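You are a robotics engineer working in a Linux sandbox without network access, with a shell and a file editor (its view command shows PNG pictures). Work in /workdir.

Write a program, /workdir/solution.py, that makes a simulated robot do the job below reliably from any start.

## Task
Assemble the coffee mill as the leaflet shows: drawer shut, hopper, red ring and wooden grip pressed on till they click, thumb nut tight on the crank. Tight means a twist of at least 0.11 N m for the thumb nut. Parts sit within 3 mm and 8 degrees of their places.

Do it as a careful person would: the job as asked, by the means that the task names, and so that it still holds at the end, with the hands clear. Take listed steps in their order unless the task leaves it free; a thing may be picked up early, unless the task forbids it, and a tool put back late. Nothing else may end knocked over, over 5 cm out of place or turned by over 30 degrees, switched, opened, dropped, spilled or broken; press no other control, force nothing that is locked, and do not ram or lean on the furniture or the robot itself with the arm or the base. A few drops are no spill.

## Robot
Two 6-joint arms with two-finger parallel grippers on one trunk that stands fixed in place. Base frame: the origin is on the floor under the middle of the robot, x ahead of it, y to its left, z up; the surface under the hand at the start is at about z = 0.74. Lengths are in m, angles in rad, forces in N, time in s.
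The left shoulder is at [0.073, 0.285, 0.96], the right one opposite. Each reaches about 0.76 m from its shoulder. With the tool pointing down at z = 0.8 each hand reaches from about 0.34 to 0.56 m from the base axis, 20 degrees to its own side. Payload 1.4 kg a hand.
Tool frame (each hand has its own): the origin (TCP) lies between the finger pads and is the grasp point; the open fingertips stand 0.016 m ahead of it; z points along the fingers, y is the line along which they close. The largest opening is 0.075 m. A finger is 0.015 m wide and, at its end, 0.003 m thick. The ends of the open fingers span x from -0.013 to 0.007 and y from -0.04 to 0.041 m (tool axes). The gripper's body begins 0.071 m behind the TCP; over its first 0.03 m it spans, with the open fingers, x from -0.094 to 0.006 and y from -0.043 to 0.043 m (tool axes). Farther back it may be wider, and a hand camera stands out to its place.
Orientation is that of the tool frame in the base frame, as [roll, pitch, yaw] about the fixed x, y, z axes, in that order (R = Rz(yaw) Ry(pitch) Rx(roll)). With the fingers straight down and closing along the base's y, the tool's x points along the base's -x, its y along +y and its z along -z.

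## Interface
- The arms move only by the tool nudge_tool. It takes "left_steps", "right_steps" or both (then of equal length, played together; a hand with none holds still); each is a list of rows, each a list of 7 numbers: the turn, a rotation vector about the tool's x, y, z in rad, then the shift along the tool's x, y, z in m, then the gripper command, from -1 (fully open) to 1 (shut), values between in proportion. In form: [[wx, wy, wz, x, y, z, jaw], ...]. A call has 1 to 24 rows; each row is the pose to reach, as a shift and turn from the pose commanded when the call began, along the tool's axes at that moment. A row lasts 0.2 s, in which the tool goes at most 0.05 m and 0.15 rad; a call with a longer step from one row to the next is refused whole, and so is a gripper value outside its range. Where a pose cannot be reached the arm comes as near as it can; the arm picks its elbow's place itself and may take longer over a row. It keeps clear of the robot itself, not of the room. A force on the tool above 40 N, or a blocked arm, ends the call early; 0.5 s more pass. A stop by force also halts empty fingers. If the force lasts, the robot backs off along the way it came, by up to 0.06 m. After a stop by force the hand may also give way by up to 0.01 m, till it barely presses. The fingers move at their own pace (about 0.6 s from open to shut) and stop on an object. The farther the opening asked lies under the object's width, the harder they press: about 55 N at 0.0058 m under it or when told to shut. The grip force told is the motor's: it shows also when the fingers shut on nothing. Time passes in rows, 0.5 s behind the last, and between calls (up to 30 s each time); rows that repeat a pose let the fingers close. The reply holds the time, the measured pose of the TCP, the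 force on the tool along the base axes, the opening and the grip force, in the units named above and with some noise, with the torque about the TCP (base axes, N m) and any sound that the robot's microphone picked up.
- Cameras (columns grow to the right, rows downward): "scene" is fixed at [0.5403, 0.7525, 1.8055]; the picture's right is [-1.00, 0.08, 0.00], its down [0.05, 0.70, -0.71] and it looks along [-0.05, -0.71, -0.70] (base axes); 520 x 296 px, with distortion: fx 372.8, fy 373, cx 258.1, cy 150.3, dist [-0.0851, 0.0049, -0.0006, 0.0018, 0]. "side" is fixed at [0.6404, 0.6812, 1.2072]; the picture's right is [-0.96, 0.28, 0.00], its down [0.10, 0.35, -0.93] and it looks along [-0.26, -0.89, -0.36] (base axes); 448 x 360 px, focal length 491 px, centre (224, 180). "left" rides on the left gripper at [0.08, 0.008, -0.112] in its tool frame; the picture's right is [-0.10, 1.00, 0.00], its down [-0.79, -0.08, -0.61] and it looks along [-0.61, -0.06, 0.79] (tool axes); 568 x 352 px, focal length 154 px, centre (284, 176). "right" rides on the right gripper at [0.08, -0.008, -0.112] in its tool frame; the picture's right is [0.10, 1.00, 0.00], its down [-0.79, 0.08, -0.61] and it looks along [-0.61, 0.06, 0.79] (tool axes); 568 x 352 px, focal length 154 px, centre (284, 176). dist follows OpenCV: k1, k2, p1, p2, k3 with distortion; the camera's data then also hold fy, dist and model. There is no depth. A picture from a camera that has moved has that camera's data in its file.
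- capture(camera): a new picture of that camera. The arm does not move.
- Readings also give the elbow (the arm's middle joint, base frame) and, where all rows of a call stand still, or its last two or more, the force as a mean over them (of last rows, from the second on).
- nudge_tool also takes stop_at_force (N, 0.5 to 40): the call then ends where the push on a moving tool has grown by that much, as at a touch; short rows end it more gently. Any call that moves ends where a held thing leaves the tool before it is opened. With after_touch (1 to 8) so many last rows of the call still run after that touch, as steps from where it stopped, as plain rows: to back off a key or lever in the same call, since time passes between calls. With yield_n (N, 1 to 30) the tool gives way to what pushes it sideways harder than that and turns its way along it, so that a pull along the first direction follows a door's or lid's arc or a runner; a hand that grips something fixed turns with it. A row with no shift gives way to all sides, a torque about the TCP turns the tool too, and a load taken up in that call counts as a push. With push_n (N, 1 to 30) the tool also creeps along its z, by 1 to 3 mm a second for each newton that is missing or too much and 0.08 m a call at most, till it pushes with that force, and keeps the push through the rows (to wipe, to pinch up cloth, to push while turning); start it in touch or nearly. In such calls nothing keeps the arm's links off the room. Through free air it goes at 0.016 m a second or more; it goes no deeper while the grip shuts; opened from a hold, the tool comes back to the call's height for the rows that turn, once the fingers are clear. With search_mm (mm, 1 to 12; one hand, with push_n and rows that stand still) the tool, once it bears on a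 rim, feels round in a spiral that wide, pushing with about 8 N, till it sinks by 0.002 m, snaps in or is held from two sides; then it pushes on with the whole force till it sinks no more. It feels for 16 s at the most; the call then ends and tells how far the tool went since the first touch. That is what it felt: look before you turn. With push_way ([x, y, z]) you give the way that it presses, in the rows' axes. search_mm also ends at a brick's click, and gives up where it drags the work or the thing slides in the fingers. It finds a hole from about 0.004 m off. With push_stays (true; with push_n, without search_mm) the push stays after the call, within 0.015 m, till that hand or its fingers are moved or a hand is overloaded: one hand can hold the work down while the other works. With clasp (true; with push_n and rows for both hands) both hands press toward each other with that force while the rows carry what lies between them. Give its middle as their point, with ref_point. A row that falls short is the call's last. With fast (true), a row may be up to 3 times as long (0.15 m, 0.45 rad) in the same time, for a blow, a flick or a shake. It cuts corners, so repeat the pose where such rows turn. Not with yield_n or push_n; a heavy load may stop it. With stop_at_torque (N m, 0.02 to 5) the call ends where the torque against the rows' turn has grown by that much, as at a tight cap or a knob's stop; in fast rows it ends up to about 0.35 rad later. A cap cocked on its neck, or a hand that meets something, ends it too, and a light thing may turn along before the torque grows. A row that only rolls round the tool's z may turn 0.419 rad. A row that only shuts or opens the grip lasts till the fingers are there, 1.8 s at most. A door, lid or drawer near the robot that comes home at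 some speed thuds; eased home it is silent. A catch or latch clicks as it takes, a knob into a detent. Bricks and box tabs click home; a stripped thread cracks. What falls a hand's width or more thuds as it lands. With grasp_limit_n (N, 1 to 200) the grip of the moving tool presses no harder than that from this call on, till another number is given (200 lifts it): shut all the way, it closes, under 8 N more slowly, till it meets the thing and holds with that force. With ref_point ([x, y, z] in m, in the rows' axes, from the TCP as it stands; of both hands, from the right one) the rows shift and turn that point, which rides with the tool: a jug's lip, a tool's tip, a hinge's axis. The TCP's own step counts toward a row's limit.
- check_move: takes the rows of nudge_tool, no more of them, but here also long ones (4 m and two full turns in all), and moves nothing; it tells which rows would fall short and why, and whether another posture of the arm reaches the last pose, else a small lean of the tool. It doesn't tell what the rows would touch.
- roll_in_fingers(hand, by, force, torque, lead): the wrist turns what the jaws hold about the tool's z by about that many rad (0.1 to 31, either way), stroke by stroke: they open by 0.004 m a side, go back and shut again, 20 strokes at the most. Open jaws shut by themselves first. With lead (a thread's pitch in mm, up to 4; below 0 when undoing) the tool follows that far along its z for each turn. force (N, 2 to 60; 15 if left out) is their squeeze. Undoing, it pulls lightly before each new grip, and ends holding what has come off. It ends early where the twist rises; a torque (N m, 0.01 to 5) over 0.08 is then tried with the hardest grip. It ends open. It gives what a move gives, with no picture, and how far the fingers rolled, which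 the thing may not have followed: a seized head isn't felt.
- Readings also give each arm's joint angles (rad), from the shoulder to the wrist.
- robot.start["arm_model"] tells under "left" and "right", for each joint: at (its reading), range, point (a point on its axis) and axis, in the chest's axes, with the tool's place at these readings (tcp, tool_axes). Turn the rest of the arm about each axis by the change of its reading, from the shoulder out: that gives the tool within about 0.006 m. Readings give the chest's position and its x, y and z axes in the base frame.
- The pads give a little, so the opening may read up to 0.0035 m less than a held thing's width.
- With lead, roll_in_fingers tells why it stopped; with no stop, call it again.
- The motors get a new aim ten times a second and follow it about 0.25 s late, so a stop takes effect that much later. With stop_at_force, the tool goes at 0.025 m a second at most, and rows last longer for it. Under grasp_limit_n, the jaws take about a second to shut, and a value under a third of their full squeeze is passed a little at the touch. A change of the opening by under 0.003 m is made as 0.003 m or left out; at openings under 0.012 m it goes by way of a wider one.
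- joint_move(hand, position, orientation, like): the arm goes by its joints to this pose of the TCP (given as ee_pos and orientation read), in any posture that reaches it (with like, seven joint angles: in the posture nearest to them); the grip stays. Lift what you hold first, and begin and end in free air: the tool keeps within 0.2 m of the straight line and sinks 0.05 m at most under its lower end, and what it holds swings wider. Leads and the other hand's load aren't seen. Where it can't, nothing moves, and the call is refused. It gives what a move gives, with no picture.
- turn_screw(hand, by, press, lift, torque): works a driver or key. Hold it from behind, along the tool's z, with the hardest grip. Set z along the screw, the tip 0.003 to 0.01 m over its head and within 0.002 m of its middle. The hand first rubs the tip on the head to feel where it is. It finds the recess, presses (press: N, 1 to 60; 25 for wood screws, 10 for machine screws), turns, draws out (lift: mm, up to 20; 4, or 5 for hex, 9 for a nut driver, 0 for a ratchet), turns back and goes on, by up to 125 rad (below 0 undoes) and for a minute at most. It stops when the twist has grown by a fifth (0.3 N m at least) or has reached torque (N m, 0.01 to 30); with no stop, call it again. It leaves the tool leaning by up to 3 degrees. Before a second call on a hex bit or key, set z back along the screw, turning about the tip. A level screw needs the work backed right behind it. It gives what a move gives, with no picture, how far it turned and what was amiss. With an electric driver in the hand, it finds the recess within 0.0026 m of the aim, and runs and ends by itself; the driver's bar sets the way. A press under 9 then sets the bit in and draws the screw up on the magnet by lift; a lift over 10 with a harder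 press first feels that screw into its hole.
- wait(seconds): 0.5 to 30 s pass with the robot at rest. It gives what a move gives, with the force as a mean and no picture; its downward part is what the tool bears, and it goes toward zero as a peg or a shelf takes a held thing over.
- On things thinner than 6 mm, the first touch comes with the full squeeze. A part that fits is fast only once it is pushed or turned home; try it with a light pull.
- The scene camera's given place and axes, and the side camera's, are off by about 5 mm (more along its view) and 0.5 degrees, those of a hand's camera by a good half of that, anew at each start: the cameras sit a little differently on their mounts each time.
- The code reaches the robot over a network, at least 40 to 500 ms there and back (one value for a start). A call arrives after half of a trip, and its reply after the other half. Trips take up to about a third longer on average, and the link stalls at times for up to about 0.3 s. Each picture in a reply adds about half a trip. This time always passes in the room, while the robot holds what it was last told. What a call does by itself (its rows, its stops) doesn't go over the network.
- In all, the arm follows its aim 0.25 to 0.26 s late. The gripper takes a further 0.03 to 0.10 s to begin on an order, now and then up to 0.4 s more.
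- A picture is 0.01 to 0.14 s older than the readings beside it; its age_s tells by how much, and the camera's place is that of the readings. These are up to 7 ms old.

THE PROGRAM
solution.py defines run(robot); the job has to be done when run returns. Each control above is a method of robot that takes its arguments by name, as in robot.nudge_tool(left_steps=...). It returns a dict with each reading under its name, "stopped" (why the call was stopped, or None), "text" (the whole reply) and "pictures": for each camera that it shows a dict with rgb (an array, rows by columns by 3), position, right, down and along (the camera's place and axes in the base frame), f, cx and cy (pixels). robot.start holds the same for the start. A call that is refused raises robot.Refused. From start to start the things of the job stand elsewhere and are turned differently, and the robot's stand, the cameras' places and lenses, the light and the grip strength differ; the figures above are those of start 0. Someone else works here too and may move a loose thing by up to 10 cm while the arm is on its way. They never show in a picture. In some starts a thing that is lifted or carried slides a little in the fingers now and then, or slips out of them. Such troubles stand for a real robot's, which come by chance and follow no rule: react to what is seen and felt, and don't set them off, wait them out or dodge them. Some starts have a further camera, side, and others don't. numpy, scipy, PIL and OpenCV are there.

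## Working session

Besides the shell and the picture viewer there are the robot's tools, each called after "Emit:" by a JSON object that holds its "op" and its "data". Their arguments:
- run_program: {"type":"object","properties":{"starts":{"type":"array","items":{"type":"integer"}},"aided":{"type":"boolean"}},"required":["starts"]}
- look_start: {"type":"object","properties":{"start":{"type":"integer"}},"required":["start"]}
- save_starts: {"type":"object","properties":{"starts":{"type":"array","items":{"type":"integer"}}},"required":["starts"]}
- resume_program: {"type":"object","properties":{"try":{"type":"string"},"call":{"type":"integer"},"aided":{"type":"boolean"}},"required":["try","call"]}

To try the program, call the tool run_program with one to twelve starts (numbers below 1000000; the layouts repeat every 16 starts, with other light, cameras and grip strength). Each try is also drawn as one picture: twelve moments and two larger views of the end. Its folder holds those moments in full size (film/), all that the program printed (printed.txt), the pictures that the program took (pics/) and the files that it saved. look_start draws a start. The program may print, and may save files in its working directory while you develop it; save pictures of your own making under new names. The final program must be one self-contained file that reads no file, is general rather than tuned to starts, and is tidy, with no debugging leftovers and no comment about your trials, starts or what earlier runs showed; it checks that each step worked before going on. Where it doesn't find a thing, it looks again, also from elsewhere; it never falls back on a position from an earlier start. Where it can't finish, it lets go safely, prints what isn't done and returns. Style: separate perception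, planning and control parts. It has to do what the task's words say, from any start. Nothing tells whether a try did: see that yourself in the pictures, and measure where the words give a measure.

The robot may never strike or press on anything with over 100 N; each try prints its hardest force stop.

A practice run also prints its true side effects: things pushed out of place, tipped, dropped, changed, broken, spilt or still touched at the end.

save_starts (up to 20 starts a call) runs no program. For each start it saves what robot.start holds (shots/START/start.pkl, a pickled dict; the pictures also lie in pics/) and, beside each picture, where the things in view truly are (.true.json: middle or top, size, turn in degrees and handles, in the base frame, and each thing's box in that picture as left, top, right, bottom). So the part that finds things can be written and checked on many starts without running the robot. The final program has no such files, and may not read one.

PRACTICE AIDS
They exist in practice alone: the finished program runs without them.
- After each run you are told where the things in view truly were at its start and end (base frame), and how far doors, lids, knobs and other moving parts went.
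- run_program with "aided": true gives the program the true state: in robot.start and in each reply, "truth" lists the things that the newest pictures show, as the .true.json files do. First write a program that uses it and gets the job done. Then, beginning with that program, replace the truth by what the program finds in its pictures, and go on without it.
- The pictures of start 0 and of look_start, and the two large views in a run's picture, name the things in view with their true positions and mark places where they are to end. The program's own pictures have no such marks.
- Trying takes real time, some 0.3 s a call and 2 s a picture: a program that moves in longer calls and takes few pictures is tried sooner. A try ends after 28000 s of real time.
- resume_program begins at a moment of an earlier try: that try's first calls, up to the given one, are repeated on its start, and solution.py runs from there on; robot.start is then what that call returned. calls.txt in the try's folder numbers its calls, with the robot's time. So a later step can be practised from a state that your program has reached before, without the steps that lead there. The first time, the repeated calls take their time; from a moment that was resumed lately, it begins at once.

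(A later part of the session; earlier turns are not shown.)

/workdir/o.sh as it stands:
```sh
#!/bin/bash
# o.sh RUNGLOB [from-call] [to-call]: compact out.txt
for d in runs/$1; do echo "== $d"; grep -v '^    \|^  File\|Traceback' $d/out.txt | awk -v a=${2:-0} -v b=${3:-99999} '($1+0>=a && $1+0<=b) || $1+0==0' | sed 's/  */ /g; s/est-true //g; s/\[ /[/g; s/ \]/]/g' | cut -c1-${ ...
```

```bash
cd /workdir
./o.sh '014*' 286 | grep -v 'look \|lift err\|droop' | sed "s/'name.*'centre'//; s/'size.*'yaw'//" | cut -c1-230 | head -70
```

```text
== runs/014_start10
286 work 0 left 34.3 [-0.5 0.9 0. 2.9 0.4 3.7] ring [-1.4 0.2 0.2] yaw -0 tilt 0/1 foot 176
287 work 0 left 23.7 [-0.4 0.2 0. 4.4 2.4 -3.1] ring [-0.7 -0.5 -0.4] yaw 0 tilt 0/1 foot 166
288 work 0 left 13.2 [-0.2 0.1 0. 4.1 1. 1.3] ring [-0.6 -0.6 0.2] yaw 0 tilt 0/1 foot 155
289 work 0 left 4.6 [0. 0.5 0. 4.1 1.2 1.2] ring [-1.1 -0.4 -0.5] yaw 0 tilt 0/1 foot 147
290 work 0 left 3.9 [-1. 0.9 0. 14. 1. 3.2] ring [-1.8 0.4 -1.1] yaw 0 tilt 1/1 foot 146
291 work 1 left 4.9 [-0.6 -0.2 0. 2.8 1. -8.] ring [-1.1 -0.7 -0.2] yaw -0 tilt 0/1 foot 147
292 work 2 left 5.0 [-0.2 -0.3 0. -0.2 -1.8 -9.7] ring [-0.8 0.1 -0.1] yaw -0 tilt 0/1 foot 147
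293 work 3 left 4.8 [-0.4 -0.4 0. 2.9 -1.8 -10.7] ring [-1. -0.9 -0.2] yaw -0 tilt 0/1 foot 147
294 press 4 [-0.5 -0.8 4.5 -0.7 -3.5 -3.2] ring [-0.9 -1.7 -0.6] yaw 0 tilt 0/1 foot 147 [-1.9, -1.7, 2.2]
295 press 8 [-1. -1.1 3.6 -3.9 -1.2 -2.2] ring [-1.4 -0.9 -1.5] yaw 0 tilt 0/1 foot 147 [-2.5, -1.1, 5.1]
296 press 12 [-0.7 -1.4 3. -5.6 0. -2.2] ring [-1.1 -1.2 -2.] yaw 0 tilt 0/1 foot 147 [0.0, 0.6, 9.0]
297 press 16 [-0.8 -1.4 2.6 -10.2 -1.5 -1.1] ring [-1.2 -1.2 -1.5] yaw 0 tilt 1/1 foot 146 [0.3, 0.1, 12.8]
298 >> heard: snap
298 press 20 [-0.8 -1.5 0.9 -10.1 -1.6 -3.1] ring [-1.2 -2.2 -3.2] yaw 0 tilt 1/1 foot 146 [1.1, 0.8, 18.7]
299 press 25 [-1.4 -2.3 -0.1 -15. 1.9 -1.2] ring [-1.7 -3.1 -4.1] yaw 0 tilt 1/1 foot 146 [-0.4, 0.9, 21.9]
300 press 30 [-2.5 -4.7 -3.8 -27.3 10.5 0.7] ring [-2.9 -5.3 -7.9] yaw 0 tilt 2/1 foot 146 [-1.4, 0.7, 24.0]
307 ring [-0.8 0.2 -0.1] yaw 0 tilt 1/0 foot 146
308 SEATED ring [-0.5 0.2 145.8] {: [0.3, 0.003, 0.893], : -33.0, 'tilt': 0, 'foot_top_z': [0.886, 0.899]}
308 PICK crank right cost 0.2 tilt 12 width 11 goal [309.2 35.9 897.9] yaw 72
320 width 10.9 crank [-1.5 -1. -0.4] yaw -0 tilt 0/0 foot 0
326 watch dist 0.28 slope 18 angle 106
331 aligned 1 [-0.1 0.6 0.2 3. -1.2 -3.4] crank [-0.9 -0.6 0.8] yaw -0 tilt 0/0 foot 187
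332 work 0 left 20.7 [0.5 0.6 0. -1.4 -2. 1.4] crank [-1.2 -0.5 0.2] yaw -0 tilt 0/0 foot 178
333 work 0 left 11.4 [1.4 0.3 0. -1.9 -3.9 1.4] crank [-0.6 -0.8 -0.] yaw -0 tilt 0/0 foot 169
334 work 0 left 2.8 [0.6 0.5 0. -1.6 -4. 0.6] crank [-1. -0.5 0.4] yaw -0 tilt 0/0 foot 160
335 work 0 left 2.0 [0.4 -0.1 0. -3.4 -10.9 0.2] crank [-0.6 -0.9 -0.5] yaw -0 tilt 1/0 foot 160
336 work 1 left 2.4 [0.3 0.2 0. -3.1 1.8 -2.6] crank [-0.9 -0.7 1.] yaw -0 tilt 0/1 foot 158
337 work 2 left 2.3 [-0.6 -1. 0. -3.1 2.7 -8.6] crank [-0. -2. 0.9] yaw -1 tilt 0/1 foot 158
338 work 3 left 1.9 [-1. -0.4 0. -3.2 0.5 -11.5] crank [-0.7 -1.2 0.5] yaw 0 tilt 0/1 foot 158
344 crank [-0.7 -0.7 4.4] yaw 0 tilt 2/10 foot 147
345 SEATED crank [-1.5 -34.9 159.4] {: [0.31, 0.038, 0.907], : 72.0, 'tilt': 10, 'foot_top_z': [0.887, 0.926]}
345 PICK nut right cost 0.5 tilt 0 width 23 goal [298.6 3.1 908.8] yaw 117
357 width 21.1 nut [-0. -0.2 -0.5] yaw -0 tilt 0/0 foot 0
362 watch dist 0.22 slope 5 angle 75
375 aligned 2 [0.1 0.6 0.5 -1.1 -3. 6.3] nut [-0.4 -0.1 0.7] yaw 0 tilt 0/1 foot 186
376 lower [0.2 0.2 6.4 1.4 0.7 0.1] nut [-0.3 -0.6 0.6] yaw -0 tilt 0/0 foot 175
377 >> fingers rolled: 2.112 / strokes: 3 / stopped: the grip shut on nothing
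377 the grip shut on nothing {: [0.3, 0.004, 0.924], : 19.0, 'tilt': 0, 'foot_top_z': [0.915, 0.934]} 21.0 [323.4 -2.7 930.8]
379 >> fingers rolled: 0.0 / strokes: 0 / stopped: the jaws are shut, and hold nothing
379 the jaws are shut, and hold nothing {: [0.3, 0.004, 0.924], : 19.0, 'tilt': 0, 'foot_top_z': [0.915, 0.934]} 21.0 [323.3 
381 >> fingers rolled: 0.0 / strokes: 0 / stopped: the jaws are shut, and hold nothing
381 the jaws are shut, and hold nothing {: [0.3, 0.004, 0.924], : 19.0, 'tilt': 0, 'foot_top_z': [0.915, 0.934]} 21.0 [323.3 
382 PICK grip right cost 0.1 tilt 15 width 30 goal [319.8 71.1 900.7] yaw 103
385 >> right hand out of reach, approached as far as the arm can: row 11 (row 11: joint 4 at its end (1 is at the shoulder); short by 0.008 m and 0.017 rad)
<run_path>.Setback: the right arm stopped: out of reach

385 wall 1041 cpu 35
```

```bash
cd /workdir && ls && wc -l src/*.py exp/*.py
```

```text
armfit.py
ba.py
ba2.py
build.sh
dry.py
exp
fingerfit.py
lg.py
lg2.py
lib.py
log.pkl
mk.sh
modelfit.py
mont.py
o.sh
old
out.txt
par.json
pics
runs
shape.json
shapes.tpl
shots
solution.py
src
start0
t1.py
t2.py
t3.py
t4.py
top.py
tp.py
tr.py
v
  373 src/a_geometry.py
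   76 src/b_shapes.py
  411 src/c_tracking.py
  254 src/e_planning.py
  103 src/f_control.py
   73 exp/base.py
   51 exp/dbg.py
   14 exp/e1.py
   28 exp/e2.py
   11 exp/e3.py
   44 exp/e4.py
   34 exp/e5.py
    4 exp/layouts.py
   82 exp/m1.py
  176 exp/m2.py
 1734 total
```

```bash
cd /workdir && cat src/a_geometry.py src/b_shapes.py
```

```text
"""Assembles the coffee mill in the leaflet's order.

Drawer, ring burr, burr shaft, hopper, red ring, crank, thumb nut, wooden grip.

Geometry    poses, the arms' kinematics, solids and the shapes of the parts
Perception  finds the parts by colour, follows them by their outlines, calibrates the arms
Planning    grasps, places, viewpoints and paths that are in reach and touch nothing
Control     moves the soft arms exactly and presses with a known force
Assembly    the steps of the job, each with its check
"""
import itertools
from collections import namedtuple

import cv2
import numpy as np
from scipy.sparse.csgraph import dijkstra
from scipy.spatial import ConvexHull
from scipy.spatial.transform import Rotation

# ======================================================================================
# Geometry: poses
# ======================================================================================

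MM, DEG = 0.001, np.pi / 180
UP = np.array([0.0, 0.0, 1.0])
TABLE_Z = 0.74


def rot_axis(axis, angle):
    angle = np.asarray(angle, float)
    i, j = (axis + 1) % 3, (axis + 2) % 3
    R = np.zeros(angle.shape + (3, 3))
    R[..., axis, axis] = 1
    R[..., i, i] = R[..., j, j] = np.cos(angle)
    R[..., j, i] = np.sin(angle)
    R[..., i, j] = -R[..., j, i]
    return R


def rot_x(angle):
    return rot_axis(0, angle)


def rot_y(angle):
    return rot_axis(1, angle)


def rot_z(angle):
    return rot_axis(2, angle)


def rot_exp(w):
    return cv2.Rodrigues(np.array(w, float))[0]


def rot_log(R):
    return Rotation.from_matrix(R).as_rotvec()


def pose(R=None, p=(0, 0, 0)):
    """One 4 x 4 pose, or a stack of them."""
    R, p = np.eye(3) if R is None else R, np.asarray(p, float)
    T = np.zeros(np.broadcast_shapes(R.shape[:-2], p.shape[:-1]) + (4, 4))
    T[..., :3, :3], T[..., :3, 3], T[..., 3, 3] = R, p, 1
    return T


def shift(p):
    return pose(None, p)


def inv(T):
    R = np.swapaxes(T[..., :3, :3], -1, -2)
    return pose(R, -(R @ T[..., :3, 3:])[..., 0])


def apply(T, points):
    """Points moved by a pose; a stack of poses gives a stack of point sets."""
    if T.ndim == 2:
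        return np.asarray(points) @ T[:3, :3].T + T[:3, 3]
    return points @ np.swapaxes(T[..., :3, :3], -1, -2) + T[..., None, :3, 3]


def twisted(T, step):
    """The pose shifted by step[:3] and turned about its own origin by step[3:]."""
    return pose(rot_exp(step[3:]) @ T[:3, :3], T[:3, 3] + step[:3])


def difference(T, start):
    """The step with which `twisted` brings `start` to `T`."""
    return np.r_[T[:3, 3] - start[:3, 3], rot_log(T[:3, :3] @ start[:3, :3].T)]


def norm(v):
    return np.sqrt((np.asarray(v) ** 2).sum(-1))


def unit(v):
    return v / (norm(v)[..., None] + 1e-12)


def wrap(angle, period=2 * np.pi):
    return (angle + period / 2) % period - period / 2


def yaw_of(T):
    return np.arctan2(T[..., 1, 0], T[..., 0, 0])


def lean_of(T):
    return np.arccos(np.clip(T[..., 2, 2], -1, 1))


def grid(*axes):
    """All combinations of the values, one flat array for each axis."""
    return [a.ravel() for a in np.meshgrid(*axes, indexing="ij")]


def batches(items, size):
    return np.array_split(items, -(-len(items) // size)) if len(items) else []


# ======================================================================================
# Geometry: the arms
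# ======================================================================================

HANDS = ("left", "right")
OTHER = {"left": "right", "right": "left"}
SIDE = {"left": -1.0, "right": 1.0}
ARM_BASE = {"left": np.array([0.06, 0.3, 0.96]), "right": np.array([0.06, -0.3, 0.96])}
SHOULDER, UPPER_ARM, FOREARM, WRIST = 0.02, 0.264, 0.25224, 0.074
FOREARM_BEND = 0.24017
WRIST_TO_TCP = np.array([0.044, 0.0, 0.1663])
TOOL_AT_ZERO = np.array([[0.0, 0, 1], [0, 1, 0], [-1, 0, 0]])
JOINT_LOW = np.array([-1.9, -0.9, FOREARM_BEND + 0.06, -1.536, 0.2, -2.059])
JOINT_HIGH = np.array([1.9, 2.059, 2.8, 1.536, 2.94, 2.059])
FULL_OPENING = 0.075


def chain(hand, q):
    """Shoulder, elbow and wrist places, and the tool pose, for one or many joint vectors."""
    s, q = SIDE[hand], np.moveaxis(q, -1, 0)
    turn, slope = rot_z(s * q[0]), q[1] + q[2] - np.pi / 2
    shoulder = ARM_BASE[hand] + SHOULDER * turn[..., 0]
    elbow = shoulder + UPPER_ARM * (turn @ rot_y(q[1]))[..., 2]
    wrist = pose(turn @ rot_y(slope + q[3]), elbow + FOREARM * (turn @ rot_y(slope - FOREARM_BEND))[..., 0])
    R = rot_z(-s * (q[4] - np.pi / 2)) @ rot_x(s * q[5]) @ TOOL_AT_ZERO
    return shoulder, elbow, wrist, wrist @ pose(R, R @ WRIST_TO_TCP + [WRIST, 0, 0])


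def forward(hand, q):
    return chain(hand, q)[3]


def inverse(hand, T):
    """Joint angles for one or many tool poses; a pose too far away gives a straight elbow."""
    s = SIDE[hand]
    w = T[..., :3, 3] - T[..., :3, :3] @ WRIST_TO_TCP - ARM_BASE[hand]
    turn = np.arctan2(w[..., 1], w[..., 0])
    M = rot_z(-turn) @ T[..., :3, :3] @ TOOL_AT_ZERO.T
    pitch = np.arctan2(-M[..., 2, 0], M[..., 0, 0])
    swing = np.arcsin(np.clip(M[..., 1, 0], -1, 1))
    roll = np.arctan2(-M[..., 1, 2], M[..., 1, 1])
    r, z = norm(w[..., :2]) - SHOULDER - WRIST * np.cos(pitch), w[..., 2] + WRIST * np.sin(pitch)
    bend = np.arccos(np.clip((r * r + z * z - UPPER_ARM ** 2 - FOREARM ** 2) / (2 * UPPER_ARM * FOREARM), -1, 1))
    lift = np.arctan2(r, z) - np.arctan2(FOREARM * np.sin(bend), UPPER_ARM + FOREARM * np.cos(bend))
    elbow = bend + FOREARM_BEND
    return np.stack([s * turn, lift, elbow, pitch - lift - elbow + np.pi / 2, np.pi / 2 - s * swing, s * roll], -1)


def joint_room(q):
    """How far the joints are from the nearest end of their ranges."""
    return np.minimum(q - JOINT_LOW, JOINT_HIGH - q).min(-1)


def jacobian(hand, q):
    T = forward(hand, q + 1e-6 * np.eye(7, 6, -1))
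    return np.c_[T[1:, :3, 3] - T[0, :3, 3], rot_log(T[1:, :3, :3] @ T[0, :3, :3].T)].T * 1e6


def tool_axes(heading, tilt):
    """Fingers that lean from straight down toward `heading` and close level."""
    return rot_z(heading) @ rot_y(np.pi / 2 - np.asarray(tilt)) @ TOOL_AT_ZERO


def bearing(hand, point):
    to = np.asarray(point)[..., :2] - ARM_BASE[hand][:2]
    return np.arctan2(to[..., 1], to[..., 0])


# ======================================================================================
# Geometry: solids (given in mm)
# ======================================================================================

TABLE, WALNUT, CHERRY, BEECH, IRON, STEEL, BRASS, RED, FINGER, ROBOT, LID = range(11)
EDGE_STEP, FEELER_STEP = 1.5 * MM, 9 * MM


def spaced(length, step=EDGE_STEP):
    count = max(1, int(round(length / step)))
    return (np.arange(count) + 0.5) / count


def bounding_ball(points):
    middle = (points.min(0) + points.max(0)) / 2
    return middle, norm(points - middle).max() + MM


class Hull:
    """The convex solid round some corners; `bevel` is the radius of its rounded edges."""

    def __init__(self, corners, material, bevel=0.0):
        self.material, self.bevel, self.round = material, bevel * MM, False
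        self.corners = v = np.asarray(corners, float) * MM
        hull = ConvexHull(v)
        faces = hull.equations
        self.planes = faces[np.unique(faces.round(6) + 0.0, axis=0, return_index=True)[1]]
        rows, self.feelers = [], list(v)
        for f, near in enumerate(hull.neighbors):
            for g in near[(near > f) & (faces[near, :3] @ faces[f, :3] < 0.99999)]:
                a, b = v[np.intersect1d(hull.simplices[f], hull.simplices[g])]
                rows += [(a + (b - a) * s, unit(b - a), faces[f, :3], faces[g, :3]) for s in spaced(norm(b - a))]
                self.feelers += [a + (b - a) * s for s in spaced(norm(b - a), FEELER_STEP)]
        self.ridges = np.array(rows).transpose(1, 0, 2)

    def edges(self, eye):
        """Points of the edges that face the eye, their tangents, and their shift by the bevel."""
        p, t, n1, n2 = self.ridges
        a, b = ((eye - p) * n1).sum(1) > 0, ((eye - p) * n2).sum(1) > 0
        out = unit(np.cross(t, eye - p))
        reach = (out * (n1 + n2)).sum(1)
        inset = -self.bevel * out * ((reach - np.sign(reach)) * (a != b))[:, None]
        return p[a | b], t[a | b], inset[a | b]

    def cast(self, eye, rays):
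        slope = self.planes[:, :3] @ rays.T
        slope[slope == 0] = 1e-12
        t = -(self.planes[:, :3] @ eye + self.planes[:, 3])[:, None] / slope
        near, far = np.where(slope < 0, t, -np.inf).max(0), np.where(slope > 0, t, np.inf).min(0)
        return np.where((near < far) & (near > 0), near, np.inf)

    def distance(self, points):
        return (self.planes[:, :3] @ points.T + self.planes[:, 3:]).max(0)


class Lathe:
    """A turned solid: a counter-clockwise profile of (radius, height), with a slot along x if asked."""

    def __init__(self, profile, material, at=(0, 0, 0), axes=None, slot=0.0):
        self.material, self.slot, self.round = material, slot * MM / 2, axes is None
        self.place = pose(axes, np.array(at) * MM)
        a = np.asarray(profile, float) * MM
        b = np.roll(a, -1, 0)
        rings = [(r * np.cos(w), r * np.sin(w), z, -np.sin(w), np.cos(w), 0)
                 for r, z in a[a[:, 0] > 0] for w in 2 * np.pi * spaced(2 * np.pi * r)]
        self.rings = np.array(rings)
        self.flanks = np.array([[*(p + (q - p) * s), *unit(q - p)]
                                for p, q in zip(a, b) if q[1] > p[1] for s in spaced(1.5 * norm(q - p))])
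        bands = np.c_[a, b][(a[:, 0] > 0) | (b[:, 0] > 0)]
        level = bands[:, 1] == bands[:, 3]
        self.bands, self.discs, self.cones = (some.T[..., None] for some in (bands, bands[level], bands[~level]))
        self.corners = apply(self.place, [(r * np.cos(w), r * np.sin(w), z)
                                          for r, z in a for w in np.arange(12 if r else 1) * np.pi / 6])
        levels = [*a, *(p + (q - p) * s for p, q in zip(a, b) if q[1] - p[1] > 2 * FEELER_STEP
                        for s in spaced(q[1] - p[1], 2 * FEELER_STEP))]
        self.feelers = apply(self.place, [(r * np.cos(w), r * np.sin(w), z) for r, z in levels
                                          for w in 2 * np.pi * spaced(2 * np.pi * r + FEELER_STEP, FEELER_STEP)])

    def edges(self, eye):
        e = (eye - self.place[:3, 3]) @ self.place[:3, :3]
        r, z, dr, dz = np.tile(self.flanks, (2, 1)).T
        cosine = (r + (e[2] - z) * dr / dz) / (norm(e[:2]) + 1e-9)
        angle = np.arctan2(e[1], e[0]) + np.repeat([1, -1], len(self.flanks)) * np.arccos(np.clip(cosine, -1, 1))
        c, s = np.cos(angle), np.sin(angle)
        rows = np.vstack([self.rings, np.c_[r * c, r * s, z, dr * c, dr * s, dz][np.abs(cosine) < 1]])
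        rows = rows[np.abs(rows[:, 1]) >= self.slot]
        return apply(self.place, rows[:, :3]), rows[:, 3:] @ self.place[:3, :3].T, np.zeros((len(rows), 3))

    def cast(self, eye, rays):
        e, d = (eye - self.place[:3, 3]) @ self.place[:3, :3], rays @ self.place[:3, :3]
        flat, cross, off = d[:, 0] ** 2 + d[:, 1] ** 2, d[:, :2] @ e[:2], e[:2] @ e[:2]
        with np.errstate(divide="ignore", invalid="ignore"):
            r0, z0, r1, _ = self.discs
            t = (z0 - e[2]) / d[:, 2]
            square = off + t * (2 * cross + t * flat)
            hits = [np.where((square - r0 ** 2) * (square - r1 ** 2) <= 0, t, -1)]
            r0, z0, r1, z1 = self.cones
            taper = (r1 - r0) / (z1 - z0)
            at_eye, rate = r0 + taper * (e[2] - z0), taper * d[:, 2]
            a, b = flat - rate ** 2, cross - at_eye * rate
            root = np.sqrt(b * b - a * (off - at_eye ** 2))
            for t in ((-b - root) / a, (-b + root) / a):
                z = e[2] + t * d[:, 2]
                hits.append(np.where((z - z0) * (z - z1) <= 0, t, -1))
        t = np.vstack(hits)
        return np.where((t > 0) & (np.abs(e[1] + t * d[:, 1]) >= self.slot), t, np.inf).min(0)

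    def distance(self, points):
        p = (points - self.place[:3, 3]) @ self.place[:3, :3]
        r0, z0, r1, z1 = self.bands
        r, z, dr, dz = norm(p[:, :2]) - r0, p[:, 2] - z0, r1 - r0, z1 - z0
        s = np.clip((r * dr + z * dz) / (dr * dr + dz * dz), 0, 1)
        crossings = (((z > 0) != (z > dz)) & ((z * dr - r * dz) * dz > 0)).sum(0)
        return np.hypot(r - s * dr, z - s * dz).min(0) * (1 - 2 * (crossings % 2))


def block(x, y, z, material, bevel=0.0):
    """A cuboid between the given ends; a single number stands for plus and minus that."""
    ends = [e if isinstance(e, tuple) else (-e, e) for e in (x, y, z)]
    return Hull(list(itertools.product(*ends)), material, bevel)


def drum(radius, z, material, at=(0, 0, 0), axes=None):
    return Lathe([(0, z[0]), (radius, z[0]), (radius, z[1]), (0, z[1])], material, at, axes)


class Shape:
    """A rigid thing made of solids."""

    def __init__(self, *solids):
        self.solids = solids
        self.balls = [bounding_ball(s.corners) for s in solids]
        self.corners = np.vstack([s.corners for s in solids])
        self.middle, self.radius = bounding_ball(self.corners)
        self.half, self.height = np.ptp(self.corners, axis=0) / 2, self.corners[:, 2].max()
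        self.feelers = np.vstack([s.feelers for s in solids])

    def gap_to(self, points, limit):
        """The least distance of each of the stacked point sets, up to `limit`."""
        gap = np.full(points.shape[:-1], limit)
        near = (np.abs(points - self.middle) < self.half + limit).all(-1)
        if near.any():
            gap[near] = np.min([s.distance(points[near]) for s in self.solids], axis=0, initial=limit)
        return gap.min(-1)


def gaps(moving, fixed, limit):
    """For each of the stacked poses of the moving shapes: the least distance to a fixed one, up to `limit`."""
    least = np.full(len(moving[0][1]), limit)
    for a, poses in moving:
        middles = apply(poses, a.middle[None])
        for b, T, *_ in fixed:
            near = np.flatnonzero((norm(middles[:, 0] - apply(T, b.middle)) < a.radius + b.radius + limit) & (least > 0))
            if len(near):
                near = near[b.gap_to(apply(inv(T), middles[near]), a.radius + limit) < a.radius + limit]
            for some in batches(near, 100):
                a_in_b = inv(T) @ poses[some]
                least[some] = np.min([least[some], b.gap_to(apply(a_in_b, a.feelers), limit),
                                      a.gap_to(apply(inv(a_in_b), b.feelers), limit)], axis=0)
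    return least


def cast(bodies, eye, rays):
    """For unit rays from the eye: distance, material and list index of the nearest body."""
    depth = np.full(len(rays), np.inf)
    material, owner = np.full(len(rays), TABLE), np.full(len(rays), -1)
    for k, (shape, T, *_) in enumerate(bodies):
        to = apply(T, shape.middle) - eye
        near = np.flatnonzero(to @ to - np.maximum(rays @ to, 0) ** 2 < shape.radius ** 2)
        if not len(near):
            continue
        e, d = (eye - T[:3, 3]) @ T[:3, :3], rays[near] @ T[:3, :3]
        for solid, (middle, radius) in zip(shape.solids, shape.balls):
            to = middle - e
            some = np.flatnonzero(to @ to - (d @ to) ** 2 < radius ** 2)
            if len(some):
                t = solid.cast(e, d[some])
                hit = t < depth[near[some]]
                index = near[some[hit]]
                depth[index], material[index], owner[index] = t[hit], solid.material, k
    return depth, material, owner


# ======================================================================================
# Geometry: the things and the hands (origin in the middle of the foot, z up)
# ======================================================================================

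CRANK_HUB, CRANK_PIN = -34.4, 35.7
SHAPES = {
    "box": Shape(
        block(63.7, 63.7, (0.5, 9.8), WALNUT, 2.3),
        block((-54, -33.2), 54, (9.8, 72), CHERRY, 0.5),
        block((33.2, 54), 54, (9.8, 72), CHERRY, 0.5),
        block(33.2, 54, (50.3, 72), CHERRY),
        block(33.2, (45, 54), (9.8, 50.3), CHERRY),
        block(58, 58, (72, 84.4), LID, 2.3),
        Lathe([(19.9, 84.4), (27.4, 84.4), (27.4, 95.9), (19.9, 95.9)], IRON, slot=11)),
    "drawer": Shape(
        block((-31.7, -28.3), (-32.8, 59.2), (0, 39.6), BEECH, 0.5),
        block((28.3, 31.7), (-32.8, 59.2), (0, 39.6), BEECH, 0.5),
        block(28.3, (55.5, 59.2), (0, 39.6), BEECH, 0.5),
        block(28.3, (-32.8, -29.4), (0, 39.6), BEECH, 0.5),
        block(28.3, (-29.4, 55.5), (0, 4.5), BEECH),
        block(38.3, (-41, -32.8), (0.3, 45.4), WALNUT, 1),
        Lathe([(0, -59.8), (7.3, -59.8), (8.6, -57.5), (8.6, -52.4), (3.7, -48.9), (3.7, -41), (0, -41)],
              BRASS, (0, 0, 24.9), rot_x(-np.pi / 2))),
    "burr": Shape(
        Lathe([(13.6, 0.5), (18.8, 0.5), (18.8, 19.9), (13.6, 19.9)], STEEL),
        Lathe([(12.5, 0.5), (13.6, 0.5), (13.6, 19.9)], IRON),
        block((-25.6, -18), 3.9, (0.5, 9.6), STEEL),
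        block((18, 25.6), 3.9, (0.5, 9.6), STEEL)),
    "shaft": Shape(
        drum(3.9, (0, 19.2), STEEL),
        Lathe([(0, 19.2), (12.2, 19.2), (4.9, 46.1), (0, 46.1)], IRON),
        drum(3.9, (46.1, 99.8), STEEL),
        block(2.6, 2.6, (99.8, 110.5), STEEL),
        Lathe([(0, 110.5), (2.2, 110.5), (2.2, 121.5), (1.5, 123.4), (0, 123.4)], STEEL)),
    "stand": Shape(block(27.3, 27.3, (0.5, 24.1), WALNUT, 2.3)),
    "hopper": Shape(
        Lathe([(0, 0.5), (30.7, 0.5), (29.6, 20.6), (45.8, 51.5), (42.6, 52.6), (14, 24), (0, 24)], BRASS),
        block(44.5, 4.6, (51.8, 56.2), IRON),
        drum(8.8, (48, 61.1), IRON)),
    "ring": Shape(Lathe([(4.3, 0.3), (14.9, 0.3), (14.9, 13), (4.3, 13)], RED)),
    "crank": Shape(
        drum(9, (0.3, 10), IRON, (CRANK_HUB, 0, 0)),
        drum(7.8, (0.3, 10), IRON, (CRANK_PIN, 0, 0)),
        block((CRANK_HUB, CRANK_PIN), 5.6, (3.7, 8.6), IRON),
        drum(2.9, (10, 23.5), STEEL, (CRANK_PIN, 0, 0))),
    "nut": Shape(Lathe([(0, 0.3), (11.8, 0.3), (11.8, 11.6), (9.9, 16.5), (5, 18.6), (0, 19)], BRASS)),
    "grip": Shape(Lathe([(0, 0.3), (10.8, 0.3), (10.8, 15.7), (14.8, 24), (13.9, 31), (6, 36.3), (0, 36)], CHERRY)),
}

# Cross-sections of a finger: z, then x of its front and back, then y of its inside and outside.
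FINGER_SECTIONS = [(16, 5.5, -3, 0.4, 3.1), (0, 5.9, -13.7, -0.4, 5.3), (-20, 7.4, -31.3, 0.8, 9.6),
                   (-42, 6.7, -48.8, 1.7, 19.8), (-58, 8.3, -76, 2.3, 24.3)]


def finger_shape(side):
    rims = [[(x, side * y, z) for x in (front, back) for y in ys] for z, front, back, *ys in FINGER_SECTIONS]
    return Shape(*[Hull(a + b, FINGER) for a, b in zip(rims, rims[1:])],
                 block((-93, 7), (side * 3, side * 24), (-70, -57), ROBOT))


FINGERS = {side: finger_shape(side) for side in (-1, 1)}
PALM = Shape(block((-96, 2), 46, (-94, -66), ROBOT), drum(33, (-200, -94), ROBOT, (-44, 0, 0)),
             block((-92, -70), 20, (-115, -94), ROBOT))
HAND_CAMERA = Shape(block((-15, 85), 14, (-134, -122), ROBOT), block((80, 109), 22, (-143, -114), ROBOT))
WRIST_MOTORS = Shape(block((-35, 108), 40, (-35, 90), ROBOT))
LIMB = Shape(drum(45, (-40, 295), ROBOT))
TRUNK = Shape(block((-100, 150), 430, (810, 900), ROBOT), drum(35, (900, 1500), ROBOT),
              drum(55, (900, 1010), ROBOT, (60, 300, 0)), drum(55, (900, 1010), ROBOT, (60, -300, 0)))


def hand_shapes(tool, opening):
    """Both fingers, the palm and the camera, for one or many tool poses."""
    half = np.multiply.outer(opening, [0, 0.5, 0])
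    return [(shape, tool @ shift(side * half)) for side, shape in FINGERS.items()] + [(PALM, tool), (HAND_CAMERA, tool)]
```

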